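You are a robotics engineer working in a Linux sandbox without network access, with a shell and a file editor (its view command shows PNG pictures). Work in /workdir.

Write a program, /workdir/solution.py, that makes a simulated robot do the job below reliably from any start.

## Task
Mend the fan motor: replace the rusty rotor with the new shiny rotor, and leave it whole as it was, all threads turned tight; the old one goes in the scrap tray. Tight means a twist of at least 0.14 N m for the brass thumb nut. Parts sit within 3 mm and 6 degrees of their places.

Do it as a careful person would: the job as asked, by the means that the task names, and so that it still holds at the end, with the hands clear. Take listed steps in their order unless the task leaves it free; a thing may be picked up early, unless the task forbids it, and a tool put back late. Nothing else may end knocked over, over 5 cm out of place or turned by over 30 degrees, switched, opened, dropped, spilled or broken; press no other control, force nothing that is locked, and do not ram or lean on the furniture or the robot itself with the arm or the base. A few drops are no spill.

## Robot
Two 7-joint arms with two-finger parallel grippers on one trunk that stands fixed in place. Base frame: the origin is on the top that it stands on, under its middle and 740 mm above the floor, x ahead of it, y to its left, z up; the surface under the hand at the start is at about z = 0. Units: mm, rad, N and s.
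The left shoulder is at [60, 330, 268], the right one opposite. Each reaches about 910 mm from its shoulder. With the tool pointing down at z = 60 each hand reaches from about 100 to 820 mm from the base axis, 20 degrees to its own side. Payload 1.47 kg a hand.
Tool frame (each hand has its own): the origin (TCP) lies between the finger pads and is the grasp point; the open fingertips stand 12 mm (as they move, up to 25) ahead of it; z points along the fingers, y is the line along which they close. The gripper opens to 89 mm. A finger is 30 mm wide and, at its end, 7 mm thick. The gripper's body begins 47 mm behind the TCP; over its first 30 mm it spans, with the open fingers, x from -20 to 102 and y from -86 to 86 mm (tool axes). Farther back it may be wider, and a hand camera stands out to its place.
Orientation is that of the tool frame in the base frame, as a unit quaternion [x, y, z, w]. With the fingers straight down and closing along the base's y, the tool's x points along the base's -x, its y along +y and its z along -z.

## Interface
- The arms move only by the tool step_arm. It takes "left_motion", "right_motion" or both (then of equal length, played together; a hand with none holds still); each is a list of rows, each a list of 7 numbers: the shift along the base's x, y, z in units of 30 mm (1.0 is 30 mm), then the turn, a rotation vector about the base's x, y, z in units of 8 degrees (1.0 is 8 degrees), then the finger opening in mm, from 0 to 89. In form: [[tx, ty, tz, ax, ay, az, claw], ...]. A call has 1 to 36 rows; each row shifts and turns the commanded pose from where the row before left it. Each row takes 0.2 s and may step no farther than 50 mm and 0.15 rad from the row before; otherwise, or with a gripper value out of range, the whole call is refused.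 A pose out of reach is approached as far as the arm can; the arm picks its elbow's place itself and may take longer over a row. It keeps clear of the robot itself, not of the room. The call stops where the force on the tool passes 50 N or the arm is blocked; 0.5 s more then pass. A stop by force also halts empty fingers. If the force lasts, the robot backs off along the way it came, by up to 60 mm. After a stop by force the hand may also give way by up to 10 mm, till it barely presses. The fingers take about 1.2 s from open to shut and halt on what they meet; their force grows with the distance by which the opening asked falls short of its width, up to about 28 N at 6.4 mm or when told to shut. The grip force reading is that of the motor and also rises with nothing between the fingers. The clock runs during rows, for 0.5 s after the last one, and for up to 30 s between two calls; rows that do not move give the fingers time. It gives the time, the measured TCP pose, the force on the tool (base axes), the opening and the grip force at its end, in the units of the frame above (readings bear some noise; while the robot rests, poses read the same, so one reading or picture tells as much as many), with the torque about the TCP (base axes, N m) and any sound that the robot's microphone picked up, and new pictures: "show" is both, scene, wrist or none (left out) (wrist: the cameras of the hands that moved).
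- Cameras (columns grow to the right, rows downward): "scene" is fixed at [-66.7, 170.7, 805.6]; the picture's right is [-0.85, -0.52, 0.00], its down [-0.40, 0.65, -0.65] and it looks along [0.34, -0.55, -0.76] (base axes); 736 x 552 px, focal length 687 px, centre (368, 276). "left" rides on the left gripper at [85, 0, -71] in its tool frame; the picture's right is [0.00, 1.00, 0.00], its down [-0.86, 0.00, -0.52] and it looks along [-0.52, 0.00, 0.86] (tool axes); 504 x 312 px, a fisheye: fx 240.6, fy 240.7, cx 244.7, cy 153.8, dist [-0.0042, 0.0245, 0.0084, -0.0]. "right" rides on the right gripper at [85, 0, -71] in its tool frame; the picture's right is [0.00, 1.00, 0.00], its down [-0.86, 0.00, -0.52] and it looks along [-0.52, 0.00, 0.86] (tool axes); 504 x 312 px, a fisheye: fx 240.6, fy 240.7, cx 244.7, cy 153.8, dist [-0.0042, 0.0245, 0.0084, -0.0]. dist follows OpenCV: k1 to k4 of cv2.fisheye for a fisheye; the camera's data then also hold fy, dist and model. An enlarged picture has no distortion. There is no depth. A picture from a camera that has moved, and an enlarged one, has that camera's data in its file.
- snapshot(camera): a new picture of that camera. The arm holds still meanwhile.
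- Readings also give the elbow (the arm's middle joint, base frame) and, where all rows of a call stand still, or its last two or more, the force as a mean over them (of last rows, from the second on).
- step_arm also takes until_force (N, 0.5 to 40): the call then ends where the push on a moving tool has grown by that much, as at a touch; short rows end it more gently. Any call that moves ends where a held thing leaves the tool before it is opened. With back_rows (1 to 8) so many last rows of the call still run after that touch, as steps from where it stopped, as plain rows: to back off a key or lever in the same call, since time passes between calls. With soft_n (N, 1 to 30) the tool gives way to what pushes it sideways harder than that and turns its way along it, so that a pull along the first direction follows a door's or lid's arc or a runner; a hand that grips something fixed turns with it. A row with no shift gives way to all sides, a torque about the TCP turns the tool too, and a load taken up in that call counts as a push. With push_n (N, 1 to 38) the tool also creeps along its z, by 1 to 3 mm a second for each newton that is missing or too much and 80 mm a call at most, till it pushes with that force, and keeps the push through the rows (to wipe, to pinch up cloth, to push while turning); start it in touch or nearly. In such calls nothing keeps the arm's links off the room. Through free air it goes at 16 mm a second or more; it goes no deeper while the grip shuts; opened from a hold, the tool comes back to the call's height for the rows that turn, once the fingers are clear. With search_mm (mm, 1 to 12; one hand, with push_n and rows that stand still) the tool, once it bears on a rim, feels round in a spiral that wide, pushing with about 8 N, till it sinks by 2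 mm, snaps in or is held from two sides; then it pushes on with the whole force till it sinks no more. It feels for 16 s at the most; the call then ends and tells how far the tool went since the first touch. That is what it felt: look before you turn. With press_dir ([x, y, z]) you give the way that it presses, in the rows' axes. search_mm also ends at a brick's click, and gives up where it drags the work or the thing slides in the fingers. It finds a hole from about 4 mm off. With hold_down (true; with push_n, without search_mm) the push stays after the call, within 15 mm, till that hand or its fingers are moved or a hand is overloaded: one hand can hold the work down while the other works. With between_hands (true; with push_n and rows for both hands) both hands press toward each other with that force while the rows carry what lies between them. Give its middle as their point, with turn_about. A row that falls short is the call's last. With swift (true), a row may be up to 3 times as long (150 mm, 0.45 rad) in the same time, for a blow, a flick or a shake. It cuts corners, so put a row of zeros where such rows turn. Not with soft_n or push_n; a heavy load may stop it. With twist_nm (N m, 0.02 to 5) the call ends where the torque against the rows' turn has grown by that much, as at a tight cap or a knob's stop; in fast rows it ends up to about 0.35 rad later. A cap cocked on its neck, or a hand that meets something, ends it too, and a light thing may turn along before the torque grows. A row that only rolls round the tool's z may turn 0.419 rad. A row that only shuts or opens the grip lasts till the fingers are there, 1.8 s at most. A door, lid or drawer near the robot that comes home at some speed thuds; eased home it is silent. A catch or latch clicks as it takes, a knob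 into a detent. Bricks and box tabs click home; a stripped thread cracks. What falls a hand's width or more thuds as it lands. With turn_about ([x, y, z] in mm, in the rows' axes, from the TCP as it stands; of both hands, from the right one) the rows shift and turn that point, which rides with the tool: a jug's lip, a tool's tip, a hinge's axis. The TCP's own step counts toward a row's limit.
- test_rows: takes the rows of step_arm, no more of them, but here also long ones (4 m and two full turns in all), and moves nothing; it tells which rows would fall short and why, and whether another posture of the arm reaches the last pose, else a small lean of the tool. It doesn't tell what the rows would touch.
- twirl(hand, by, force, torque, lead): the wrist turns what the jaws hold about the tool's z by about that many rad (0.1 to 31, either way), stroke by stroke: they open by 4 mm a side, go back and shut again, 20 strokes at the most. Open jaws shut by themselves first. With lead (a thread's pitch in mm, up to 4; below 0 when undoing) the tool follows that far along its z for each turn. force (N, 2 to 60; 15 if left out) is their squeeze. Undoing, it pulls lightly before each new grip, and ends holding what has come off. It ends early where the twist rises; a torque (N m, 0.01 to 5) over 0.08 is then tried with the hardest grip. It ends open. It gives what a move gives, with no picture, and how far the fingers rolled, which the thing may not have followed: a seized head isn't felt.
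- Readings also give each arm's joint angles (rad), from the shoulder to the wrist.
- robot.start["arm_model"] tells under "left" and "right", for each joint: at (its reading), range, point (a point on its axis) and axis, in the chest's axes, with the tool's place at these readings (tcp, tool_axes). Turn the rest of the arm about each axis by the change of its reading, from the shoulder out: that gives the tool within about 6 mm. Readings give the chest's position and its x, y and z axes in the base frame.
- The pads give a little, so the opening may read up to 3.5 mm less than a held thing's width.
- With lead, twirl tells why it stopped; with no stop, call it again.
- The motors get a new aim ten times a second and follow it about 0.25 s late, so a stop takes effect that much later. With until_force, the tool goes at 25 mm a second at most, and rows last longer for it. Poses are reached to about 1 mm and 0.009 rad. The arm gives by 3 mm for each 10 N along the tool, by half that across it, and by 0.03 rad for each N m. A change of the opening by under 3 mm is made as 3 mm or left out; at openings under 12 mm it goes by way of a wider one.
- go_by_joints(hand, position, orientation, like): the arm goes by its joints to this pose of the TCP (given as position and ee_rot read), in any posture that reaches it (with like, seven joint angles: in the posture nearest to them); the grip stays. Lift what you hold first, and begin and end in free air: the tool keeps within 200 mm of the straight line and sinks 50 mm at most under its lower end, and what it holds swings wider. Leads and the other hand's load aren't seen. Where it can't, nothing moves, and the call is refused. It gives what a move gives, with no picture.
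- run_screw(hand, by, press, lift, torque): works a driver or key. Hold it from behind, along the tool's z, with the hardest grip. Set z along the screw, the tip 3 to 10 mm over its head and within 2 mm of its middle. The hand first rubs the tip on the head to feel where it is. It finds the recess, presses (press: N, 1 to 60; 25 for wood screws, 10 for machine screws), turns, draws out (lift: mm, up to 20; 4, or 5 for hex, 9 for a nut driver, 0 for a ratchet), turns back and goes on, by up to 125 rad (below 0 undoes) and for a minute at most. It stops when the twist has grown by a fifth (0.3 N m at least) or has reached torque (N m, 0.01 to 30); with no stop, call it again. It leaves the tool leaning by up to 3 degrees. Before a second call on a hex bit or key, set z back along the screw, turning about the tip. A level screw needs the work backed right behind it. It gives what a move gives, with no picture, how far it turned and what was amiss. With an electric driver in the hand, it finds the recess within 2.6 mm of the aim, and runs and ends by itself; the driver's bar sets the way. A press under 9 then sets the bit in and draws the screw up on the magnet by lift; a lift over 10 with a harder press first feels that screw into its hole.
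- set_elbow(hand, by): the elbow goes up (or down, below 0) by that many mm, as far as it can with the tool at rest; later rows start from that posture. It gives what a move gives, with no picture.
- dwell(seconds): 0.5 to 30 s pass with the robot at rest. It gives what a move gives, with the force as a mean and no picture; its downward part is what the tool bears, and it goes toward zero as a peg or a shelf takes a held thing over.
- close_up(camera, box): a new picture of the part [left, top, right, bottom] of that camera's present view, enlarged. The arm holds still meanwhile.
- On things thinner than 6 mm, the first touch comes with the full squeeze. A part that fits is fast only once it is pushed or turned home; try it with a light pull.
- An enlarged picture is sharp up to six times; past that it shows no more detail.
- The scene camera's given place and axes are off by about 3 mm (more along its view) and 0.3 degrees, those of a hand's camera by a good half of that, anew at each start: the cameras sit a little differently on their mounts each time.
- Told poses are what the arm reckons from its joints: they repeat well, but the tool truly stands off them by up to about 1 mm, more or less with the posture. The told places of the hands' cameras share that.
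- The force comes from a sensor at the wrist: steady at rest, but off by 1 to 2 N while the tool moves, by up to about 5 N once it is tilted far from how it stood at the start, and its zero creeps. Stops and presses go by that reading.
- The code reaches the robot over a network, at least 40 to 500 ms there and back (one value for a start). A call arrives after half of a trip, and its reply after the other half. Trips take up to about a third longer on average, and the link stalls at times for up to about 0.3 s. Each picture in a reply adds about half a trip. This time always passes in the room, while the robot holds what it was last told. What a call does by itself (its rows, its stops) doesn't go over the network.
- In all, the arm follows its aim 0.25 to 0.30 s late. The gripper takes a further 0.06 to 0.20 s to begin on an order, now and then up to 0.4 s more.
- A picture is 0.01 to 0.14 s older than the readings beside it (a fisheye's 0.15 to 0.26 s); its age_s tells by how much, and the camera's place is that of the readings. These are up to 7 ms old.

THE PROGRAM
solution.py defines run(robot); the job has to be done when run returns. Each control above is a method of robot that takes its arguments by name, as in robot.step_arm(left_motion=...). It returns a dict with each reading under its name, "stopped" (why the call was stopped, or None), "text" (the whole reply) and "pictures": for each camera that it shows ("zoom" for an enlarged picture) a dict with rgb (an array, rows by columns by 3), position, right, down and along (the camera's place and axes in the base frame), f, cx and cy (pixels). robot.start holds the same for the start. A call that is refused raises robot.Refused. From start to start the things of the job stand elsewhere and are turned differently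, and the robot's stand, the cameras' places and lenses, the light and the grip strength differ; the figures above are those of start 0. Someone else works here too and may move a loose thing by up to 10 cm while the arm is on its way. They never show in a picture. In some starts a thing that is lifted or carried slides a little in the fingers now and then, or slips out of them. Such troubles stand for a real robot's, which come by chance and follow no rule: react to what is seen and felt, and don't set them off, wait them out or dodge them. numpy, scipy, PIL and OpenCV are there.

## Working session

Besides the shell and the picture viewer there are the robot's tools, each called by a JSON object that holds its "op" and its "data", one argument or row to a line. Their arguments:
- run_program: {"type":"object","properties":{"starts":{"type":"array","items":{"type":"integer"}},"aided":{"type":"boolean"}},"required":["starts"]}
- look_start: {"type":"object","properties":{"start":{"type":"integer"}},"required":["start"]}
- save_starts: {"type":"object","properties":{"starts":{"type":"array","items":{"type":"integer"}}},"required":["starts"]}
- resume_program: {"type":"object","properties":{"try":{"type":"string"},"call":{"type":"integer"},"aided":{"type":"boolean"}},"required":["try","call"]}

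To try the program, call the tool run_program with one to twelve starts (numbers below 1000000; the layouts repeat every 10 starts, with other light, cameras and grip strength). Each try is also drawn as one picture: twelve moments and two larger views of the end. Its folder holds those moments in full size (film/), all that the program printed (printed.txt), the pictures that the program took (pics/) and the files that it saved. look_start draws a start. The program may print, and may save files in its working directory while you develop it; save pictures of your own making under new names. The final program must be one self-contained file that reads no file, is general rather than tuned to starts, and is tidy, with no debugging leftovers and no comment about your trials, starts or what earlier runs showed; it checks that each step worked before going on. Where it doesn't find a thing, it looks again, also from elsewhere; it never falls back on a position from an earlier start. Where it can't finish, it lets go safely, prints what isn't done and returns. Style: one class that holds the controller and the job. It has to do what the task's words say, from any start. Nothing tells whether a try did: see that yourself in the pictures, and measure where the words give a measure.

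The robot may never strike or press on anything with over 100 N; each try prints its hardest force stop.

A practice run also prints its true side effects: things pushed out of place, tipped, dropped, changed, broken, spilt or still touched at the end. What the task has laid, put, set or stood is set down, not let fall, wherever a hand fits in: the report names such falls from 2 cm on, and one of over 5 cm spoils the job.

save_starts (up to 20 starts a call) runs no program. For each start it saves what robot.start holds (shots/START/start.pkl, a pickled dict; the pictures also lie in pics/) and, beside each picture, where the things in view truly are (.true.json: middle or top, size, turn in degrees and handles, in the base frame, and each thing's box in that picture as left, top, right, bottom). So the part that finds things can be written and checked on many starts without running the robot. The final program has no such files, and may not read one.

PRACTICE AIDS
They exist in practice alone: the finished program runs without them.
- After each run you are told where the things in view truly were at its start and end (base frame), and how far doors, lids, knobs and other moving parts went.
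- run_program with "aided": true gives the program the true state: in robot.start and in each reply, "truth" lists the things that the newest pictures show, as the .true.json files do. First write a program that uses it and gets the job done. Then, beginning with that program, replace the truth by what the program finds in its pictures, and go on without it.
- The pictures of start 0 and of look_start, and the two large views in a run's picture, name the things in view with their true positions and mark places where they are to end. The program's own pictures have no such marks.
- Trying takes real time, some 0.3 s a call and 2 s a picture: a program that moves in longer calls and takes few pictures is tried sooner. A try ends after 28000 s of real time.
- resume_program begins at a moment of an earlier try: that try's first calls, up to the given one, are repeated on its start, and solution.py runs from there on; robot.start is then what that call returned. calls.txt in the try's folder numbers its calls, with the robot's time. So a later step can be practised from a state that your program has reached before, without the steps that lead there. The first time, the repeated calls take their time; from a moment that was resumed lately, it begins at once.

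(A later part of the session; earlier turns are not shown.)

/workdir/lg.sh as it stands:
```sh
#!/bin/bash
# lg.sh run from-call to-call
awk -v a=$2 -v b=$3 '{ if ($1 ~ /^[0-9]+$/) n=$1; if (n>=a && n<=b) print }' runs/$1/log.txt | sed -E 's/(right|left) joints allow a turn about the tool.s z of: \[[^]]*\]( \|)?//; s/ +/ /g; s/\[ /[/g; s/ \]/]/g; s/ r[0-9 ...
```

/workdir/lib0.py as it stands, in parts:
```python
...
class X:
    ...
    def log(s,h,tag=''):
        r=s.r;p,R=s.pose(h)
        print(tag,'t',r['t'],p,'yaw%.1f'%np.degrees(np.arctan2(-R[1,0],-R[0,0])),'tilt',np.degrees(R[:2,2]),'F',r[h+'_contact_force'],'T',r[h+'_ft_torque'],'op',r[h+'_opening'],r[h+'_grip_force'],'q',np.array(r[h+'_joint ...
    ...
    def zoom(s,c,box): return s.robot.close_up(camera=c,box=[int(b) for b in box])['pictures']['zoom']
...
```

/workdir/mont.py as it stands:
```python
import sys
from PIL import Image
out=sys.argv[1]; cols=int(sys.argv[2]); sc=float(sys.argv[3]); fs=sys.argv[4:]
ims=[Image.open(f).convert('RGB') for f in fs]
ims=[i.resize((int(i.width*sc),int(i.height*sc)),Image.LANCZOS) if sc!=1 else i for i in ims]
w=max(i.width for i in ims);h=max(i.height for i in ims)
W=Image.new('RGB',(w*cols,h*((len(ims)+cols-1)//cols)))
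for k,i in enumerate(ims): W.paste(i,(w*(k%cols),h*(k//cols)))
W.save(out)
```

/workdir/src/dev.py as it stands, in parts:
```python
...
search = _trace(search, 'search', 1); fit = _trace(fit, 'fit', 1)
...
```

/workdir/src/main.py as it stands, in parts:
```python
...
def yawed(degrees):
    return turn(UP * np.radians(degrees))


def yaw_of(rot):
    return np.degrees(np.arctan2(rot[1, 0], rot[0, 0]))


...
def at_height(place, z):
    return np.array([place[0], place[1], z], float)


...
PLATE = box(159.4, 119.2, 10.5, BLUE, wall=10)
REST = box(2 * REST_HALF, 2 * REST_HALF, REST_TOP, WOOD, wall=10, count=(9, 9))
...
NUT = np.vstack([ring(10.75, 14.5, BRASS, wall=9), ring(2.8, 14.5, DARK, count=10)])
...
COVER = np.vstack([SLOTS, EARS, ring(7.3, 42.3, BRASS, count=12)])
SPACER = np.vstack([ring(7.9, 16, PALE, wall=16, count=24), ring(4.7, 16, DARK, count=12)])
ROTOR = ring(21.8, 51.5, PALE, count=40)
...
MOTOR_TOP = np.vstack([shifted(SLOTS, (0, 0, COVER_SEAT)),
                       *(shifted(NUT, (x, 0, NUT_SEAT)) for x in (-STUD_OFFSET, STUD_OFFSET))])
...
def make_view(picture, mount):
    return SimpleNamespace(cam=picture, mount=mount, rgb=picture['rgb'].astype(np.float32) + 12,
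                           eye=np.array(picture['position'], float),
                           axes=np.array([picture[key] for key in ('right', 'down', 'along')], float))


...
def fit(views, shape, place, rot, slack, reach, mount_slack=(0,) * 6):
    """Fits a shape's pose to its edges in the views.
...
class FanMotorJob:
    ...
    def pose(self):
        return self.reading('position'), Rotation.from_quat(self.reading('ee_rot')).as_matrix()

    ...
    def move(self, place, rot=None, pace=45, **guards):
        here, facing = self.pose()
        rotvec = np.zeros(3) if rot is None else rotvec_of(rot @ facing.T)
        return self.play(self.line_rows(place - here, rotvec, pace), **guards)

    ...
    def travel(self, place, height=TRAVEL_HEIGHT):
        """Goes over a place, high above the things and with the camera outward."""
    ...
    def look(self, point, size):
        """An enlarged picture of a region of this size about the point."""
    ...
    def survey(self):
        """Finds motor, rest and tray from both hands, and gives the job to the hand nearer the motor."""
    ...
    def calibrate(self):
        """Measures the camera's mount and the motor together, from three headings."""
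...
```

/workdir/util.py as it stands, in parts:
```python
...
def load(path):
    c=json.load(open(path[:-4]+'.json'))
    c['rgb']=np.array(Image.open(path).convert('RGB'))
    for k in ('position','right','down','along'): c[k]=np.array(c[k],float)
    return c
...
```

```bash
cd /workdir && cut -c1-260 runs/013_start30/printed.txt | head -16; P=runs/013_start30/pics; ls $P | grep png;  python mont.py tmp/m.png 3 1 $(ls $P/*zoom.png | tail -3)
```

```text
start t 548.8 [ 211.4 -239.8  158.1] yaw-9.1 tilt [-0.32  0.37] F [0.2, 1.2, -0.1] T [-0.17, 0.03, -0.01] op 22.0 28.2 q [ 1.22 -1.39 -0.63  2.99 -0.61  1.51 -1.85] 
aim 211 -239.5 hover [ 210.7 -239.3  155.4] end [ 211.3 -239.   153. ] F [-0.3, 0.4, 1.1] [([208.0, -289.0, 63.0], 0), ([212.0, -239.0, 133.0], 0), ([206.0, -337.0, 122.0], 0)]
aim 210 -240 hover [ 209.7 -239.9  155.6] end [ 209.8 -240.2  152.3] F [-0.3, 0.4, 0.3] [([208.0, -289.0, 63.0], 0), ([211.0, -240.0, 132.0], 1), ([206.0, -337.0, 122.0], 0)]
aim 209 -240.5 hover [ 208.9 -240.9  156.2] end [ 209.4 -240.7  151.4] F [-0.7, 0.2, 0.4] [([208.0, -289.0, 63.0], 0), ([210.0, -240.0, 131.0], 1), ([206.0, -337.0, 122.0], 0)]
aim 208 -241 hover [ 208.2 -241.3  156.7] end [ 208.3 -241.   147.6] F [0.3, 1.3, 0.8] [([208.0, -289.0, 63.0], 0), ([209.0, -241.0, 127.0], 0), ([206.0, -337.0, 122.0], 0)]
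aim 207 -241.5 hover [ 206.9 -242.   155.6] end [ 207.3 -241.5  153.1] F [0.3, 1.3, 0.3] [([206.0, -287.0, 63.0], 0), ([208.0, -241.0, 132.0], 1), ([205.0, -335.0, 122.0], 0)]
aim 206 -242 hover [ 205.2 -241.5  155.7] end [ 206.1 -241.5  152.5] F [-0.2, 1.4, 0.2] [([206.0, -287.0, 63.0], 0), ([207.0, -241.0, 132.0], 1), ([205.0, -335.0, 122.0], 0)]
aim 208.5 -238.5 hover [ 209.4 -238.5  156.4] end [ 208.8 -238.8  153. ] F [0.1, 1.1, 0.5] [([206.0, -287.0, 63.0], 0), ([209.0, -239.0, 132.0], 1), ([205.0, -335.0, 122.0], 0)]
aim 208.5 -239.5 hover [ 207.7 -239.4  155.9] end [ 208.3 -239.1  152.9] F [-0.2, 0.8, 0.7] [([206.0, -287.0, 63.0], 0), ([209.0, -239.0, 132.0], 2), ([205.0, -335.0, 122.0], 0)]
aim 208.5 -241.5 hover [ 208.6 -241.1  155.8] end [ 208.8 -242.1  153.1] F [0.0, 1.2, 0.5] [([206.0, -287.0, 63.0], 0), ([209.0, -242.0, 132.0], 2), ([205.0, -335.0, 122.0], 0)]
aim 208.5 -242.5 hover [ 208.4 -242.1  155.6] end [ 209.  -242.2  152.7] F [0.1, 0.9, 0.8] [([206.0, -287.0, 63.0], 0), ([209.0, -242.0, 132.0], 2), ([205.0, -335.0, 122.0], 0)]
aim 208.5 -243.5 hover [ 208.5 -243.4  156.6] end [ 208.5 -243.4  152.9] F [0.1, 0.8, 0.9] [([206.0, -287.0, 63.0], 0), ([209.0, -243.0, 132.0], 2), ([205.0, -335.0, 122.0], 0)]
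aim 211 -239.5 hover [ 211.5 -240.2  155.5] end [ 211.1 -239.2  152.7] F [0.2, 1.2, 1.0] [([206.0, -287.0, 63.0], 0), ([212.0, -239.0, 132.0], 3), ([205.0, -335.0, 122.0], 0)]
search t 593.2 [ 214.2 -237.3  147.6] yaw-9.1 tilt [-0.32  0.26] F [0.2, 1.4, 0.8] T [-0.19, 0.07, -0.01] op 22.0 28.0 q [ 1.19 -1.34 -0.65  3.01 -0.62  1.44 -1.87] stopped in row 2 (right hand): it sank and bears again, or is held from two sides; the commande
    ['the right tool went since the first touch: [3.0, 1.8, -5.2]', 'stopped in row 2 (right hand): it sank and bears again, or is held from two sides; the commanded pose is now the measured one']
    [([206.0, -287.0, 63.0], 0), ([215.0, -237.0, 127.0], 3), ([205.0, -335.0, 122.0], 0)]
361_zoom.png
363_zoom.png
365_zoom.png
```

View /workdir/tmp/m.png

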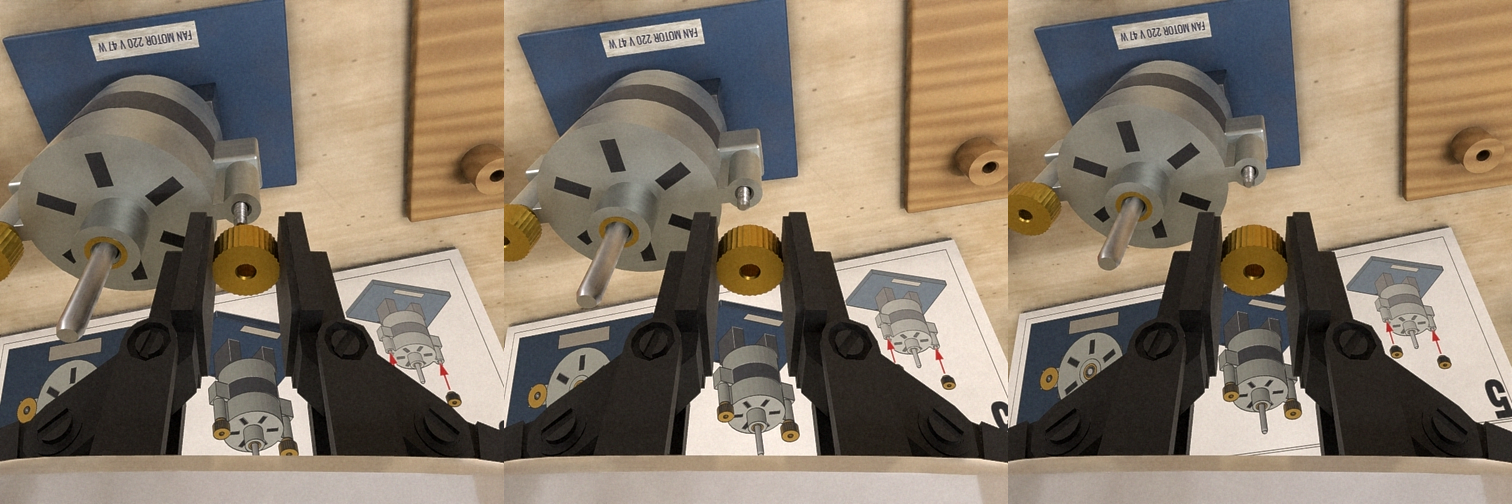

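```bash
cd /workdir
./lg.sh 012_start30 1 24 '' 200; ./lg.sh 012_start9 5 14 '' 200; P=runs/012_start30/pics; python mont.py tmp/m.png 3 1 $P/007_zoom.png $P/010_zoom.png $P/012_zoom.png; ls runs
```

```text
 1 go_b t3.5 [360.1 329.7 420.3] yaw0.0/tilt0.1 F [0.3 0. 0.1] T [0. 0.04 -0.01] op 88.7 0.1 q3 0.01 
 2 go_b t7.4 [360.1 -329.7 420.5] yaw-0.2/tilt0.2 F [0.2 -0.2 0.] T [0.03 0.02 0.] op 88.7 0.0 q3 0.01 
 3 snapshot 
 4 snapshot 
 -> search arr42 [240. 0. 0.] (160 600) => ([208. -296. 0.] yaw84.0/tilt0.0 0.68)
 -> search arr42 [240. 0. 0.] (160 600) => ([204. -292. 0.] yaw88.0/tilt0.0 0.79)
 -> search arr42 [240. -292. 0.] (160 450) => ([204. -292. 0.] yaw88.0/tilt0.0 0.79)
 -> fit arr42 [204. -292. 0.] yaw88.0/tilt0.0 => ([203.48 -291.86 0.] yaw88.0/tilt0.0 0.81)
 -> search arr36 [240. -292. 0.] (160 450) => ([212. -40. 0.] yaw4.0/tilt0.0 0.99)
 -> fit arr36 [212. -40. 0.] yaw4.0/tilt0.0 => ([213.21 -39.97 0.] yaw1.9/tilt0.0 1.00)
 -> search arr28 [240. -292. 0.] (160 450) => ([228. -568. 0.] yaw72.0/tilt0.0 0.99)
 -> fit arr28 [228. -568. 0.] yaw72.0/tilt0.0 => ([226.09 -567.5 0.] yaw70.8/tilt0.0 0.50)
== calibrate
 5 go_b t10.9 [202.8 -291.8 229.7] yaw14.8/tilt0.3 F [0.1 -0.2 0.1] T [0.02 0.01 0.] op 88.7 0.0 q3 0.01 
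 6 close_up [157, 39, 333, 216]
 7 step4 t13.0 [203.3 -291.5 230.1] yaw-75.3/tilt0.2 F [-0.1 0.1 0.] T [-0.02 -0.03 0.] op 88.7 0.1 q3 0.20 
 8 close_up [156, 38, 333, 215]
 9 step8 t15.5 [203.4 -291.9 230.3] yaw86.4/tilt0.3 F [-0.2 0.3 0.1] T [-0.04 -0.03 0.] op 88.7 0.1 q3 -0.37 right hand out of reach, approached as far as the arm can: row 8 (row 8: the arm would meet
 10 close_up [157, 39, 333, 215]
 -> search arr132 [203.48 -291.86 0.] 25 => ([204.98 -290.36 0.] yaw88.0/tilt0.0 0.96)
 -> search arr132 [203.48 -291.86 0.] 25 => ([203.48 -287.36 0.] yaw88.0/tilt0.0 0.80)
 -> search arr132 [203.48 -291.86 0.] 25 => ([209.48 -290.36 0.] yaw88.0/tilt0.0 0.93)
 -> fit arr132 [205.98 -289.36 0.] yaw88.0/tilt0.0 => ([206.86 -288.47 0.] yaw88.2/tilt0.0 0.81)
== study_rest
== visit_rest
 11 step2 t17.1 [202.9 -292. 279.7] yaw86.2/tilt0.3 F [-0.4 0.2 0.1] T [-0.02 -0.06 -0.01] op 88.7 0.0 q3 -0.31 
 12 go_b t19.1 [212.8 -40. 280.1] yaw62.3/tilt0.0 F [-0.1 -0.2 0.] T [0.03 -0.02 0.] op 88.7 0.1 q3 0.00 
 13 close_up [147, 0, 347, 200]
 -> fit arr36 [213.21 -39.97 0.] yaw1.9/tilt0.0 => ([215.25 -34.52 0.] yaw2.5/tilt0.0 0.97)
 14 close_up [149, 0, 344, 195]
 -> search arr40 [162.67 -91.84 12.] 8 => ([167.17 -84.34 12.] yaw0.0/tilt0.0 0.03)
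 -> search arr40 [157.94 18.06 12.] 8 => ([160.94 21.06 12.] yaw0.0/tilt0.0 0.04)
 -> search arr40 [272.57 -87.11 12.] 8 => ([272.57 -87.11 12.] yaw0.0/tilt0.0 0.92)
 -> search arr40 [267.83 22.79 12.] 8 => ([266.33 19.79 12.] yaw0.0/tilt0.0 0.07)
 -> search arr12 [162.67 -91.84 0.] 6 => ([160.67 -93.84 0.] yaw0.0/tilt0.0 0.18)
 -> search arr12 [157.94 18.06 0.] 6 => ([163.94 12.06 0.] yaw0.0/tilt0.0 0.18)
 -> search arr12 [267.83 22.79 0.] 6 => ([265.83 21.79 0.] yaw0.0/tilt0.0 1.00)
== choose_spot spacer
 15 test every row is in reach
 -> choose_spot => ([135.25 -114.52 10.] yaw143.2/tilt0.0 70.75)
== choose_spot cover
 16 test every row is in reach
 -> choose_spot => ([167.25 -34.52 10.] yaw142.5/tilt0.0 70.05)
== choose_spot first nut
 17 test every row is in reach
 -> choose_spot => ([191.25 45.48 10.] yaw143.2/tilt0.0 70.73)
== choose_spot second nut
 18 test every row is in reach
 -> choose_spot => ([231.25 -2.52 10.] yaw104.8/tilt0.0 32.39)
== unscrew first nut
== visit_motor
 19 go_b t22.6 [206.7 -288.8 279.8] yaw15.6/tilt0.4 F [-0.5 0.1 0.] T [-0.01 -0.07 0.] op 88.7 0.0 q3 0.00 
 20 close_up [176, 12, 316, 152]
 -> fit arr42 [206.86 -288.47 0.] yaw88.2/tilt0.0 => ([203.87 -289.46 0.] yaw88.2/tilt0.0 0.74)
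== stroke_range first nut
 21 test every row is in reach
 -> stroke_range => 140
 22 step3 t24.3 [205.6 -241.2 180.] yaw15.6/tilt0.3 F [-0.4 0.3 0.1] T [-0.04 -0.07 0.] op 32.0 0.2 q3 0.17 
== sight first nut 4
 23 close_up [206, 131, 290, 215]
 -> search arr42 [205.35 -241.49 115.] 4 => ([208.55 -239.89 115.] yaw88.2/tilt0.0 1.00)
 -> fit arr42 [208.55 -239.89 115.] yaw88.2/tilt0.0 => ([209.16 -240.04 115.] yaw88.2/tilt0.0 0.86)
 -> sight => True
 24 step6 t26.4 [205.3 -240.9 180.1] yaw-108.8/tilt0.3 F [-0.3 0. -0.2] T [0.01 -0.04 0.] op 32.0 0.1 q3 0.60 
== close_on first nut
 5 snapshot 
 -> search arr42 [240. 0. 0.] (160 600) => ([228. 44. 0.] yaw68.0/tilt0.0 0.74)
 -> search arr42 [240. 0. 0.] (160 600) => ([228. 44. 0.] yaw68.0/tilt0.0 0.71)
 -> search arr42 [240. 44. 0.] (160 450) => ([228. 44. 0.] yaw68.0/tilt0.0 0.74)
 -> fit arr42 [228. 44. 0.] yaw68.0/tilt0.0 => ([226.97 42.61 0.] yaw67.5/tilt0.0 0.71)
 -> search arr36 [240. 44. 0.] (160 450) => ([224. 304. 0.] yaw88.0/tilt0.0 0.99)
 -> fit arr36 [224. 304. 0.] yaw88.0/tilt0.0 => ([226.8 305.56 0.] yaw87.4/tilt0.0 0.89)
 -> search arr28 [240. 44. 0.] (160 450) => ([168. -184. 0.] yaw88.0/tilt0.0 0.91)
 -> fit arr28 [168. -184. 0.] yaw88.0/tilt0.0 => ([166.89 -182.17 0.] yaw90.0/tilt0.0 0.54)
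== calibrate
 REFUSED go_by_joints it found no way there; nothing moved
 6 step13 t14.8 [226.7 42.7 228.1] yaw-60.0/tilt0.5 F [0.2 0.7 0.5] T [-0.13 0.03 0.] op 88.8 0.1 q3 0.48 
 T scrap tray (169,-186,16,-90,0)
 7 close_up [156, 37, 333, 214]
 8 step4 t16.6 [227.7 42.8 229.2] yaw-150.0/tilt0.1 F [0.1 0.3 -0.2] T [-0.05 0.02 0.01] op 88.8 0.1 q3 0.20 
 9 close_up [157, 37, 333, 214]
 10 step8 t19.5 [227.8 42.9 228.9] yaw30.4/tilt0.2 F [-0.1 -0.3 0.1] T [0.04 -0.02 0.01] op 88.8 0.1 q3 0.75 
 11 close_up [156, 39, 333, 215]
 -> search arr132 [226.97 42.61 0.] 25 => ([225.47 42.61 0.] yaw67.5/tilt0.0 0.78)
 -> search arr132 [226.97 42.61 0.] 25 => ([225.47 45.61 0.] yaw67.5/tilt0.0 0.93)
 -> search arr132 [226.97 42.61 0.] 25 => ([226.97 42.61 0.] yaw67.5/tilt0.0 0.96)
 -> fit arr132 [225.97 43.61 0.] yaw67.5/tilt0.0 => ([226.17 43.85 0.] yaw67.6/tilt0.0 0.86)
== study_rest
== visit_rest
 12 step2 t21.2 [227.4 43.1 280.3] yaw30.3/tilt0.3 F [0. 0.1 0.1] T [-0.02 -0.02 0.] op 88.8 0.1 q3 0.69 
 13 go_b t23.5 [227. 305.6 279.6] yaw-8.4/tilt0.2 F [0.1 0.1 -0.1] T [-0.02 0.01 0.01] op 88.8 0.1 q3 0.00 
 14 close_up [146, 0, 345, 199]
 -> fit arr36 [226.8 305.56 0.] yaw87.4/tilt0.0 => ([223.97 305.57 0.] yaw87.6/tilt0.0 0.89)
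002_start9
003_start7
004_start9
005_start1
006_start1
007_start1
008_start1
009_start3
009_start7
010_start7
011_start13
011_start19
011_start20
011_start21
011_start22
011_start23
011_start24
011_start25
011_start26
011_start27
011_start28
011_start9
012_start30
012_start9
013_start30
```

View /workdir/tmp/m.png

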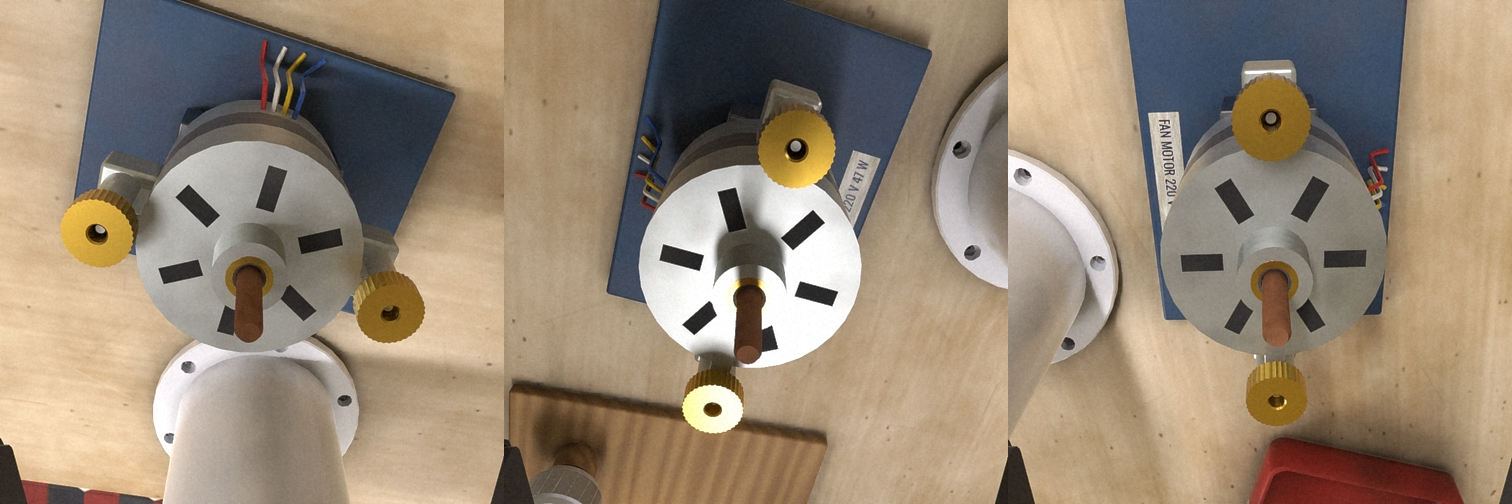

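```bash
cd /workdir && cat > tmp/c1.py <<'EOF'
import sys,re,glob; sys.path[:0]=['.','src']
from util import *
import main as M
from main import *
def run(rd):
    files=sorted(glob.glob(f'runs/{rd}/pics/*zoom.png')); L=open(f'runs/{rd}/log.txt').read().split('\n')
    k=-1; jobs=[]; ctx=''; 
    for l in L:
        if l.startswith('=='): ctx=l
        if 'close_up' in l: k+=1
        m=re.match(r'\s+-> fit arr(\d+) .*=> \(\[([^\]]*)\] yaw([-\d.]+)',l)
        if m and k>=2: jobs.append((k,ctx,int(m[1]),np.array(m[2].split(),float),float(m[3])))
    _,_,_,p0,y0=jobs[0]
    mounts=[]
    for shape,sl in ((MOTOR_TOP,0.002),(MOTOR_TOP,0.005),(np.vstack([MOTOR_TOP,PLATE]),0.005)):
        views=[make_view(load(f),np.zeros(6)) for f in files[:3]]
        p,R,m,s=fit(views,shape,p0,yawed(y0),(3,3,0,0,0,.05),4,(2,2,2.5,sl,sl,sl))
        print(p,yaw_of(R).round(2),m[:3],np.degrees(m[3:]),round(s,2)); mounts.append(m)
    for k,ctx,n,p,y in jobs[1:]:
        sh=PLATE if 'motor' in ctx and 'visit' in ctx else REST if 'visit_rest' in ctx else NUT if n==42 else COVER if n==100 else SPACER if n==36 else ROTOR if n==40 else None
        if sh is None or sh is REST: continue
        c=load(files[k]); out=[]
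        for m in mounts[::2]:
            v=make_view(c,m); q,R,_,s=fit([v],sh,p,yawed(y),(2,2,0,0,0,.05*(sh is PLATE or sh is COVER)),3)
            out.append('%s %.2f'%(q[:2],s))
        print('%-24s z%4.0f d%4.0f'%(ctx[3:26],p[2],c['position'][2]-p[2]),*out)
run(sys.argv[1])
EOF
python tmp/c1.py 012_start30; python tmp/c1.py 012_start9
```

```text
[ 206.86 -288.47    0.  ] 88.22 [-1.31 -1.44 -1.19] [-0.15 -0.13 -0.07] 0.81
[ 206.86 -288.47    0.  ] 88.23 [-0.98 -1.85 -1.17] [-0.26 -0.22 -0.12] 0.81
[ 206.83 -288.46    0.  ] 88.22 [-1.27  0.49 -1.01] [ 0.4  -0.14 -0.1 ] 0.79
visit_motor              z   0 d 350 [ 203.85 -289.48] 0.74 [ 205.36 -289.  ] 0.74
sight first nut 4        z 115 d 135 [ 209.16 -240.03] 0.88 [ 208.61 -240.21] 0.90
visit_motor              z   0 d 351 [ 205.42 -289.5 ] 0.71 [ 206.97 -289.  ] 0.71
sight second nut 4       z 115 d 136 [ 206.17 -335.86] 0.81 [ 205.63 -336.04] 0.86
visit_motor              z   0 d 350 [ 204.96 -289.67] 0.74 [ 206.46 -289.18] 0.74
sight cover 4            z  90 d 181 [ 207.32 -288.59] 0.66 [ 207.08 -288.67] 0.66
visit_motor              z   0 d 350 [ 205.28 -289.48] 0.81 [ 206.78 -288.99] 0.81
sight spacer 4           z  95 d 175 [ 208.16 -288.4 ] 0.72 [ 208.01 -288.45] 0.69
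visit_motor              z   0 d 350 [ 205.59 -288.29] 0.81 [ 207.1 -287.8] 0.81
sight shiny rotor 12     z  12 d 338 [272.14 -86.65] 0.68 [272.72 -85.9 ] 0.90
sight shiny rotor 5      z  12 d 236 [273.06 -85.7 ] 0.75 [272.96 -85.71] 0.82
visit_motor              z   0 d 350 [ 205.1  -289.41] 0.76 [ 206.58 -288.91] 0.76
check_in_hand            z 165 d 185 [ 206.39 -287.31] 0.42 [ 205.87 -287.46] 0.40
sight shiny rotor 4      z  40 d 231 [ 207.99 -288.31] 0.78 [ 207.89 -288.33] 0.85
sight spacer 12          z  10 d 340 [ 134.47 -116.49] 0.92 [ 134.91 -115.11] 0.86
sight spacer 5           z  10 d 128 [ 134.98 -114.64] 0.83 [ 134.8 -115.2] 0.81
visit_motor              z   0 d 350 [ 205.86 -288.19] 0.83 [ 207.42 -287.71] 0.83
check_in_hand            z 249 d 101 [ 205.24 -289.24] 0.31 [ 204.74 -288.96] 0.22
sight cover 12           z  10 d 340 [166.42 -35.55] 0.89 [166.82 -34.32] 0.89
sight cover 5            z  10 d 152 [166.38 -34.22] 0.73 [166.22 -34.74] 0.73
visit_motor              z   0 d 350 [ 205.51 -289.54] 0.71 [ 207.01 -289.05] 0.71
check_in_hand            z 225 d 125 [ 207.12 -287.71] 0.64 [ 206.33 -287.98] 0.63
sight cover 4            z  90 d 181 [ 207.58 -288.25] 0.67 [ 207.35 -288.33] 0.66
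sight second nut 12      z  10 d 340 [231.55  -3.39] 0.90 [232.18  -2.11] 0.90
sight second nut 5       z  10 d 126 [232.68  -1.72] 0.81 [232.11  -2.11] 0.86
visit_motor              z   0 d 350 [ 205.24 -289.14] 0.74 [ 206.76 -288.67] 0.74
check_in_hand            z 251 d  99 [ 205.82 -288.76] 0.69 [ 204.87 -289.05] 0.69
sight second nut 4       z 115 d 137 [ 206.24 -336.6 ] 0.81 [ 205.68 -336.57] 0.83
sight first nut 12       z  10 d 340 [191.64  44.72] 0.88 [192.05  46.09] 0.90
sight first nut 5        z  10 d 126 [191.94  46.09] 0.81 [191.7   45.44] 0.83
visit_motor              z   0 d 350 [ 205.68 -288.83] 0.74 [ 207.17 -288.34] 0.74
check_in_hand            z 251 d  99 [ 205.64 -288.28] 0.62 [ 204.77 -288.58] 0.62
sight first nut 4        z 115 d 136 [ 213.26 -238.57] 0.14 [ 212.77 -238.83] 0.17
visit_motor              z   0 d 351 [ 205.54 -289.2 ] 0.71 [ 207.05 -288.7 ] 0.74
[226.17  43.85   0.  ] 67.59 [-1.15  0.28  1.9 ] [-0.18  0.06  0.02] 0.86
[226.18  43.84   0.  ] 67.64 [-1.7  -0.43  1.97] [-0.38  0.22  0.02] 0.86
[226.14  43.88   0.  ] 67.69 [-1.4   0.68  2.16] [-0.05  0.13 -0.02] 0.8
visit_motor              z   0 d 351 [224.93  45.11] 0.79 [225.    44.77] 0.81
sight first nut 4        z 115 d 137 [245.35  87.56] 0.81 [245.36  87.67] 0.88
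visit_motor              z   0 d 352 [226.59  45.14] 0.79 [226.66  44.78] 0.79
sight second nut 4       z 115 d 136 [208.4   -1.16] 0.83 [208.41  -1.06] 0.90
visit_motor              z   0 d 352 [226.72  44.92] 0.79 [226.78  44.55] 0.79
sight cover 4            z  90 d 182 [226.6   43.81] 0.69 [226.62  43.84] 0.67
visit_motor              z   0 d 352 [226.43  45.01] 0.86 [226.5   44.63] 0.86
sight spacer 4           z  95 d 177 [227.01  42.12] 0.69 [227.03  42.14] 0.69
visit_motor              z   0 d 352 [226.36  45.31] 0.86 [226.43  44.94] 0.86
sight shiny rotor 12     z  12 d 340 [276.98 247.86] 0.55 [277.15 247.74] 0.57
sight shiny rotor 5      z  12 d 238 [277.58 247.39] 0.82 [277.55 247.41] 0.90
visit_motor              z   0 d 352 [226.72  45.11] 0.76 [226.81  44.75] 0.76
check_in_hand            z 166 d 187 [227.28  44.19] 0.75 [227.27  44.31] 0.75
sight shiny rotor 4      z  40 d 232 [223.52  45.63] 0.50 [223.58  45.61] 0.57
sight spacer 12          z   0 d 353 [278.49 432.95] 0.69 [278.85 432.99] 0.69
sight spacer 5           z   0 d 128 [280.35 433.5 ] 0.61 [280.27 433.54] 0.61
visit_motor              z   0 d 352 [226.56  45.09] 0.88 [226.62  44.71] 0.88
check_in_hand            z 249 d 104 [227.38  44.49] 0.56 [227.39  44.59] 0.56
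sight cover 12           z   0 d 352 [215.55 489.75] 0.93 [215.85 489.9 ] 0.94
sight cover 5            z   0 d 155 [216.65 490.19] 0.68 [216.57 490.19] 0.66
visit_motor              z   0 d 352 [226.43  45.07] 0.74 [226.51  44.71] 0.74
check_in_hand            z 225 d 127 [227.07  44.75] 0.64 [227.11  44.82] 0.58
sight cover 4            z  90 d 183 [226.77  43.69] 0.71 [226.79  43.72] 0.70
sight second nut 12      z   0 d 353 [135.03 538.1 ] 0.71 [135.26 538.39] 0.71
sight second nut 5       z   0 d 128 [135.13 539.22] 0.93 [135.09 539.12] 0.93
visit_motor              z   0 d 352 [226.04  44.89] 0.79 [226.09  44.54] 0.79
check_in_hand            z 252 d  99 [226.39  44.11] 0.83 [226.42  44.23] 0.83
sight second nut 4       z 115 d 138 [208.41  -1.19] 0.79 [208.43  -1.09] 0.83
sight first nut 12       z   0 d 352 [318.79 474.46] 0.60 [319.15 474.53] 0.62
sight first nut 5        z   0 d 127 [325.24 470.25] 0.81 [325.18 470.18] 0.83
sight first nut 12       z   0 d 352 [329.11 470.32] 0.05 [329.45 470.38] 0.05
sight first nut 115      z   0 d 352 [363.59 435.6 ] 0.90 [363.95 435.71] 0.90
sight first nut 5        z   0 d 127 [364.66 436.16] 0.79 [364.6  436.07] 0.88
visit_motor              z   0 d 352 [226.87  45.37] 0.79 [226.93  45.  ] 0.79
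check_in_hand            z 252 d 100 [226.8   44.29] 0.67 [226.79  44.44] 0.76
```

```bash
cd /workdir && cat runs/012_start30/pics/023_zoom.json; echo; grep -n "pick_up first nut" runs/012_start9/log.txt; awk '/== pick_up first nut/{f=1} /== screw_on first nut/{f=0} f' runs/012_start9/log.txt | sed -E 's/ +/ /g' | cut -c1-230; grep -E "T brass" runs/012_start9/log.txt | awk '{print $5,$6}' | uniq | sed -n '1,200p' | tr '\n' ';' | cut -c1-2500
```

```text
{"position": [289.2, -265.6, 349.8], "right": [0.2706, -0.9627, -0.0015], "down": [-0.8242, -0.2325, 0.5164], "along": [-0.4975, -0.1385, -0.8563], "f": 738.7, "cx": 246.7, "cy": 509.2, "age_s": 0.207}
608:== pick_up first nut
== pick_up first nut
 292 step3 t553.3 r762 [208. -0.7 280. ] yaw-68.7/tilt0.3 F [-0.5 0.3 0.5] T [-0.04 -0.08 0.01] op 32.4 0.1 q3 0.39 left joints allow a turn about the tool's z of: [3.142, -4.014]
 293 go_b t555.7 r764 [320. 474.3 280.1] yaw29.0/tilt0.2 F [-0.5 0.2 1. ] T [-0.02 -0.08 0.01] op 32.4 0.2 q3 -0.02 
== sight first nut 12
 294 close_up [203, 39, 287, 123]
 -> search arr42 [320.08 473.38 0. ] 12 => ([318.48 474.98 0. ] yaw-10.5/tilt0.0 0.98)
 -> fit arr42 [318.48 474.98 0. ] yaw-10.5/tilt0.0 => ([318.78 474.47 0. ] yaw-10.5/tilt0.0 [-1.13 0.28 1.9 -0. 0. 0. ] 0.60)
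 -> sight => True
 295 step3 t557.3 r766 [320.1 473.4 280. ] yaw88.9/tilt0.2 F [-0.6 0.1 0.8] T [-0.02 -0.09 0. ] op 32.4 0.0 q3 0.17 left joints allow a turn about the tool's z of: [5.585, -3.491]
 296 step2 t558.5 r766 [318.7 474.6 205.2] yaw88.7/tilt0.1 F [-0.5 0.3 0.7] T [-0.06 -0.08 0.01] op 32.4 0.1 q3 0.18 left joints allow a turn about the tool's z of: [5.236, -3.142]
 297 step4 t560.1 r768 [318. 474.2 54.8] yaw88.7/tilt0.1 F [-0.2 0.1 0.4] T [-0.01 -0.03 0.01] op 32.4 0.1 q3 0.23 left joints allow a turn about the tool's z of: [4.887, -2.793]
 T brass thumb nut (339,458,8,-38,0) (208,-1,123,39,0)
== sight first nut 5
 298 close_up [203, 134, 292, 222]
 T brass thumb nut (365,436,8,-42,0) (208,-1,123,39,0)
 -> search arr42 [318.78 474.47 0. ] 5 => ([323.58 469.67 0. ] yaw-10.5/tilt0.0 0.43)
 -> fit arr42 [323.58 469.67 0. ] yaw-10.5/tilt0.0 => ([325.24 470.26 0. ] yaw-10.5/tilt0.0 [-1.13 0.28 1.9 -0. 0. 0. ] 0.81)
 -> sight => True
== close_on first nut
 299 step1 t561.4 r769 [325.6 471. 54.9] yaw88.7/tilt0.2 F [-0.5 -0.1 0.8] T [ 0. -0.08 0. ] op 32.4 0.0 q3 0.25 left joints allow a turn about the tool's z of: [4.887, -2.793]
 300 step1 t563.2 r770 [325.5 469.9 28.5] yaw88.7/tilt0.2 F [-0.4 0.2 0.6] T [-0.04 -0.07 0.01] op 32.4 0.0 q3 0.26 {'until_force': 4} left joints allow a turn about the tool's z of: [4.189, -2.094]
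 301 step1 t564.2 r771 [325.2 470.4 27.2] yaw88.5/tilt0.2 F [-0.5 1. 0.8] T [-0.14 -0.08 0.01] op 32.4 0.2 q3 0.26 left joints allow a turn about the tool's z of: [4.189, -2.094]
 302 step1 t565.2 r772 [325. 470.6 28.2] yaw89.2/tilt0.4 F [0. 0.1 0.7] T [-0.02 -0.01 0. ] op 32.4 0.1 q3 0.26 left joints allow a turn about the tool's z of: [4.189, -2.094]
 303 step1 t566.2 r773 [325.4 469.6 28.4] yaw88.7/tilt0.5 F [-0.4 0.2 0.4] T [-0.03 -0.06 0. ] op 32.4 0.1 q3 0.26 left joints allow a turn about the tool's z of: [4.189, -2.094]
 304 step2 t567.9 r774 [325.3 469.6 28.3] yaw88.7/tilt0.5 F [-0.4 0.3 0.7] T [-0.06 -0.06 0. ] op 0.0 21.1 q3 0.26 left joints allow a turn about the tool's z of: [4.189, -2.094]
 305 step1 t569.5 r775 [325.3 469.6 28.3] yaw88.7/tilt0.5 F [-0.6 0.3 0.5] T [-0.05 -0.09 0. ] op 31.9 0.0 q3 0.26 left joints allow a turn about the tool's z of: [4.189, -2.094]
 -> close_on => False
 306 step8 t571.8 r777 [324.9 470.1 279.8] yaw88.9/tilt0.5 F [-0.3 0.3 0.3] T [-0.06 -0.04 0.01] op 31.9 0.0 q3 0.18 left joints allow a turn about the tool's z of: [5.585, -3.491]
 307 go_b t573.8 r778 [325. 469.8 280. ] yaw27.7/tilt0.0 F [-0.2 0.2 0.8] T [-0.03 -0.04 0. ] op 31.9 0.0 q3 -0.03 
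== sight first nut 12
 308 close_up [203, 39, 287, 123]
 -> search arr42 [325.24 470.26 0. ] 12 => ([330.04 471.06 0. ] yaw-10.5/tilt0.0 0.06)
 -> fit arr42 [330.04 471.06 0. ] yaw-10.5/tilt0.0 => ([329.12 470.37 0. ] yaw-10.5/tilt0.0 [-1.13 0.28 1.9 -0. 0. 0. ] 0.05)
 -> sight => False
== sight first nut 115
 309 close_up [151, 0, 339, 188]
 -> search arr42 [325.24 470.26 0. ] 115 => ([362.74 435.76 0. ] yaw-10.5/tilt0.0 1.00)
 -> fit arr42 [362.74 435.76 0. ] yaw-10.5/tilt0.0 => ([363.58 435.62 0. ] yaw-10.5/tilt0.0 [-1.13 0.28 1.9 -0. 0. 0. ] 0.90)
 -> sight => True
 310 step3 t576.0 r780 [325.2 469.9 279.8] yaw89.2/tilt0.2 F [-0.6 0.1 0.6] T [-0.03 -0.09 0. ] op 31.9 0.1 q3 0.18 left joints allow a turn about the tool's z of: [5.585, -3.491]
 311 step3 t577.3 r781 [363.2 435.7 205.2] yaw89.1/tilt0.3 F [-0.2 0.2 0.8] T [-0.05 -0.04 0. ] op 31.9 0.0 q3 0.30 left joints allow a turn about the tool's z of: [5.236, -2.967]
 312 step4 t578.9 r782 [364. 435.8 55.1] yaw89.1/tilt0.2 F [-0.2 0.2 0.5] T [-0.05 -0.03 0.01] op 31.9 0.0 q3 0.38 left joints allow a turn about the tool's z of: [4.189, -2.618]
== sight first nut 5
 313 close_up [201, 134, 290, 223]
 -> search arr42 [363.58 435.62 0. ] 5 => ([364.38 436.42 0. ] yaw-10.5/tilt0.0 1.00)
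 -> fit arr42 [364.38 436.42 0. ] yaw-10.5/tilt0.0 => ([364.67 436.16 0. ] yaw-10.5/tilt0.0 [-1.13 0.28 1.9 -0. 0. 0. ] 0.79)
 -> sight => True
== close_on first nut
 314 step1 t580.1 r784 [364.9 435.9 55.6] yaw89.1/tilt0.2 F [-0.5 0. 0.8] T [-0.01 -0.07 0. ] op 31.9 0.1 q3 0.38 left joints allow a turn about the tool's z of: [4.189, -2.618]
 315 step1 t582.0 r796 [364.6 436.6 28. ] yaw89.0/tilt0.6 F [-0.3 0.3 0.8] T [-0.05 -0.04 0.01] op 31.9 0.2 q3 0.38 {'until_force': 4} left joints allow a turn about the tool's z of: [4.189, -1.745]
 316 step1 t583.0 r809 [364.5 436.3 27.6] yaw89.0/tilt0.1 F [-0.5 0.2 0.4] T [-0.03 -0.09 0.01] op 31.9 0.0 q3 0.38 left joints allow a turn about the tool's z of: [4.189, -1.745]
 317 step1 t583.9 r822 [364.6 436.3 27.7] yaw89.0/tilt0.2 F [-0.4 0.2 0.6] T [-0.04 -0.07 0.01] op 31.9 0.1 q3 0.38 left joints allow a turn about the tool's z of: [4.189, -1.745]
 318 step1 t584.9 r835 [364.4 436.3 28.6] yaw89.0/tilt0.1 F [0. 0.1 0.7] T [-0.03 0. 0. ] op 31.9 0.1 q3 0.38 left joints allow a turn about the tool's z of: [4.189, -1.745]
 319 step2 t586.5 r856 [364.5 436.3 28.6] yaw89.0/tilt0.1 F [-0.3 0. 0.7] T [-0.01 -0.06 0. ] op 21.6 27.3 q3 0.38 left joints allow a turn about the tool's z of: [4.189, -1.745]
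 -> close_on => True
 320 step1 t587.7 r869 [365.1 436.3 40.8] yaw89.0/tilt0.2 F [-0.4 0.1 0.6] T [-0.02 -0.06 0. ] op 21.6 28.2 q3 0.38 {'until_force': 9} left joints allow a turn about the tool's z of: [4.189, -1.92]
 T brass thumb nut (365,436,20,-42,0) (208,-1,123,39,0)
(245,88,122,-112,0) (208,-1,122,-112,0);(245,88,123,-112,0) (208,-1,122,-112,0);(245,88,123,164,0) (208,-1,122,-112,0);(245,88,124,84,0) (208,-1,122,-112,0);(245,88,124,4,0) (208,-1,122,-112,0);(245,88,125,-76,0) (208,-1,122,-112,0);(245,88,126,-156,0) (208,-1,122,-112,0);(245,88,126,124,0) (208,-1,122,-112,0);(245,88,127,44,0) (208,-1,122,-112,0);(245,88,128,-37,0) (208,-1,122,-112,0);(245,88,143,-37,0) (208,-1,122,-112,0);(245,88,260,-37,0) (208,-1,122,-112,0);(225,305,259,-132,0) (208,-1,122,-112,0);(321,474,259,-95,0) (208,-1,122,-112,0);(320,475,259,-34,0) (208,-1,122,-112,0);(320,475,22,-35,0) (208,-1,122,-112,0);(320,474,8,-35,0) (208,-1,122,-112,0);(320,474,8,-35,0) (208,-1,123,-112,0);(320,474,8,-35,0) (208,-1,123,168,0);(320,474,8,-35,0) (208,-1,123,169,0);(320,474,8,-35,0) (208,-1,124,89,0);(320,474,8,-35,0) (208,-1,124,9,0);(320,474,8,-35,0) (208,-1,125,-70,0);(320,474,8,-35,0) (208,-1,125,-69,0);(320,474,8,-35,0) (208,-1,126,-149,0);(320,474,8,-35,0) (208,-1,126,131,0);(320,474,8,-35,0) (208,-1,127,52,0);(320,474,8,-35,0) (208,-1,129,-28,0);(320,474,8,-35,0) (208,-2,143,-28,0);(320,474,8,-35,0) (208,-2,259,-28,0);(320,474,8,-35,0) (225,304,259,-111,0);(320,474,8,-35,0) (137,537,259,-32,0);(320,474,8,-35,0) (137,537,259,-2,0);(320,474,8,-35,0) (137,537,23,-2,0);(320,474,8,-35,0) (136,538,8,-2,0);(320,474,8,-35,0) (137,538,8,-3,0);(320,474,8,-35,0) (136,537,19,-3,0);(320,474,8,-35,0) (136,537,259,-3,0);(320,474,8,-35,0) (225,45,259,-163,1);(320,474,8,-35,0) (225,45,259,-162,1);(320,474,8,-35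,0) (226,43,259,-28,1);(320,474,8,-35,0) (207,-4,254,-29,0);(320,474,8,-35,0) (208,-3,138,-29,1);(320,474,8,-35,0) (207,-2,136,-29,1);(320,474,8,-35,0) (208,-3,136,-29,1);(320,474,8,-35,0) (208,-4,132,-29,1);(320,474,8,-35,0) (208,-2,132,51,1);(320,474,8,-35,0) (208,-1,127,61,0);(320,474,8,-35,0) (208,-1,127,141,0);(320,474,8,-35,0) (208,-1,127,140,0);(320,474,8,-35,0) (208,-1,126,-139,0);(320,474,8,-35,0) (208,-1,125,-59,0);(320,474,8,-35,0) (208,-1,125,21,0);(320,474,8,-35,0) (208,-1,124,102,0);(320,474,8,-35,0) (208,-1,124,-178,0);(320,474,8,-35,0) (208,-1,123,-98,0);(320,474,8,-35,0) (208,-1,123,55,0);(320,474,8,-35,0) (208,-1,123,52,0);(320,474,8,-35,0) (208,-1,123,49,0);(320,474,8,-35,0) (208,-1,123,45,0);(320,474,8,-35,0) (208,-1,123,42,0);(320,474,8,-35,0) (208,-1,123,40,0);(320,474,8,-35,0) (208,-1,123,39,0);(339,458,8,-38,0) (208,-1,123,39,0);(365,436,8,-42,0) (208,-1,123,39,0);(365,436,20,-42,0) (208,-1,123,39,0);(365,435,258,-42,0) (208,-1,123,39,
```

```bash
cd /workdir
cat > tmp/e2.py <<'EOF'

def _run(self):
    self.survey(); self.calibrate()
    m=self.motor
    for k,src in enumerate([(215,-34),(135,-115),(272,-86),(231,-560),(215,-34),(135,-115)]):
        self.travel(np.array([*src,0.])); self.travel(m[0]); out=[]
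        for j in range(3):
            v=self.look(m[0],210); f=fit([v],PLATE,m[0],m[1],(4,4,0,0,0,.05),6)
            out.append('%s a%.2f'%(f[0][:2],v.cam.get('age_s',0)))
            if j<2: self.reply=self.robot.dwell(seconds=0.5); out.append(str(self.pose()[0]))
        print(src,*out)
    for k in range(4):
        self.move(at_height(m[0]+[0,48*(-1)**k,0],190+20*(k%2))); out=[]
        for j in range(2):
            v=self.look(m[0]+[0,0,115],130); f=fit([v],MOTOR_TOP,m[0],m[1],(4,4,0,0,0,.05),4)
            out.append('%s a%.2f'%(f[0][:2],v.cam.get('age_s',0)))
            if j<1: self.reply=self.robot.dwell(seconds=0.5)
        print(k,*out)
FanMotorJob.run=_run
EOF
cat src/main.py src/dev.py tmp/e2.py > solution.py
```

```text
(no output)
```

{"op": "run_program", "data": {
  "starts": [30],
  "aided": true
}}

```text
start 30: the program ran to its end; ended at 72 s after 69 calls; force stops 0; side effects: none; picture: runs/014_start30/film.png
truly, at the start (base frame, mm): fan motor body middle [207.0, -288.0, 63.0], turned -92.0 degrees; shiny rotor middle [272.0, -86.0, 75.0], turned -88.0 degrees; motor end cover middle [207.0, -288.0, 111.0], turned -92.0 degrees; brass thumb nut middle [209.0, -241.0, 122.0], turned -92.0 degrees; brass thumb nut middle [206.0, -336.0, 122.0], turned -92.0 degrees; rusty rotor middle [207.0, -288.0, 103.0], turned -92.0 degrees; scrap tray top [231.0, -563.0, 4.0], turned -109.0 degrees; fan motor leaflet middle [473.0, -287.0, 133.0], turned -84.0 degrees; blue work t-shirt middle [464.0, 145.0, 43.0], its own corners (two of the hem, then the upper outer ends) [[587.0, 86.0, 2.0], [471.0, 148.0, 1.0], [486.0, 278.0, 1.0], [481.0, 35.0, 1.0]], the middle of its top edge [345.0, 170.0, 4.0], 14% lying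 open; scrap tray middle [231.0, -563.0, 16.0], turned -109.0 degrees; motor parts rest middle [215.0, -34.0, 15.0], turned -88.0 degrees
truly, at the end (base frame, mm): fan motor body middle [207.0, -288.0, 63.0], turned -92.0 degrees; shiny rotor middle [272.0, -86.0, 75.0], turned -88.0 degrees; motor end cover middle [207.0, -288.0, 111.0], turned -92.0 degrees; brass thumb nut middle [209.0, -241.0, 122.0], turned -92.0 degrees; brass thumb nut middle [206.0, -336.0, 122.0], turned -92.0 degrees; rusty rotor middle [207.0, -288.0, 103.0], turned -92.0 degrees; scrap tray top [231.0, -563.0, 4.0], turned -109.0 degrees; fan motor leaflet middle [473.0, -287.0, 133.0], turned -84.0 degrees; scrap tray middle [231.0, -563.0, 16.0], turned -109.0 degrees; motor parts rest middle [215.0, -34.0, 15.0], turned -88.0 degrees; blue work t-shirt middle [464.0, 145.0, 43.0], its own corners (two of the hem, then the upper outer ends) [[587.0, 86.0, 2.0], [471.0, 148.0, 1.0], [486.0, 278.0, 1.0], [481.0, 35.0, 1.0]], the middle of its top edge [345.0, 170.0, 4.0], 14% lying open
(215, -34) [ 205.41 -289.37] a0.22 [ 206.7 -288.6  280. ] [ 205.14 -289.42] a0.19 [ 206.7 -288.6  280. ] [ 205.15 -289.42] a0.19
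(135, -115) [ 204.73 -290.  ] a0.22 [ 206.5 -288.7  279.7] [ 205.11 -289.26] a0.21 [ 206.5 -288.7  279.7] [ 205.1  -289.26] a0.21
(272, -86) [ 204.63 -289.87] a0.19 [ 206.6 -288.5  279.4] [ 204.92 -289.34] a0.20 [ 206.6 -288.5  279.4] [ 204.9  -289.32] a0.21
(231, -560) [ 204.76 -288.99] a0.19 [ 207.5 -288.   279.9] [ 205.13 -289.61] a0.22 [ 207.5 -288.1  279.9] [ 205.14 -289.55] a0.19
(215, -34) [ 204.78 -289.61] a0.19 [ 207.5 -288.4  279.7] [ 204.7  -289.15] a0.20 [ 207.5 -288.4  279.7] [ 204.67 -289.13] a0.20
(135, -115) [ 204.71 -289.43] a0.21 [ 207.4 -288.8  279.8] [ 204.74 -289.14] a0.21 [ 207.4 -288.8  279.8] [ 204.77 -289.15] a0.20
0 [ 207.53 -288.55] a0.19 [ 207.6 -288.5] a0.22
1 [ 206.96 -288.97] a0.21 [ 206.87 -288.77] a0.20
2 [ 207.13 -287.79] a0.19 [ 207.68 -288.39] a0.21
3 [ 207.18 -289.37] a0.20 [ 207.32 -288.75] a0.20
calls 69 t 71.7 real 72
```

```bash
cd /workdir
P=runs/012_start30/pics; Q=runs/012_start9/pics; python - <<'EOF'
import glob,re,os
for rd in ('012_start30','012_start9'):
    files=sorted(glob.glob(f'runs/{rd}/pics/*zoom.png')); k=-1; out=[]
    for l in open(f'runs/{rd}/log.txt'):
        if l.startswith('=='): ctx=l
        if 'close_up' in l:
            k+=1
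            if 'check_in_hand' in ctx: out.append(files[k])
    print(out); open('tmp/'+rd+'.lst','w').write(' '.join(out[:4]))
EOF
python mont.py tmp/m.png 4 0.8 $(cat tmp/012_start30.lst) $(cat tmp/012_start9.lst)
```

```text
['runs/012_start30/pics/209_zoom.png', 'runs/012_start30/pics/236_zoom.png', 'runs/012_start30/pics/262_zoom.png', 'runs/012_start30/pics/289_zoom.png', 'runs/012_start30/pics/353_zoom.png']
['runs/012_start9/pics/209_zoom.png', 'runs/012_start9/pics/235_zoom.png', 'runs/012_start9/pics/261_zoom.png', 'runs/012_start9/pics/289_zoom.png', 'runs/012_start9/pics/371_zoom.png']
```

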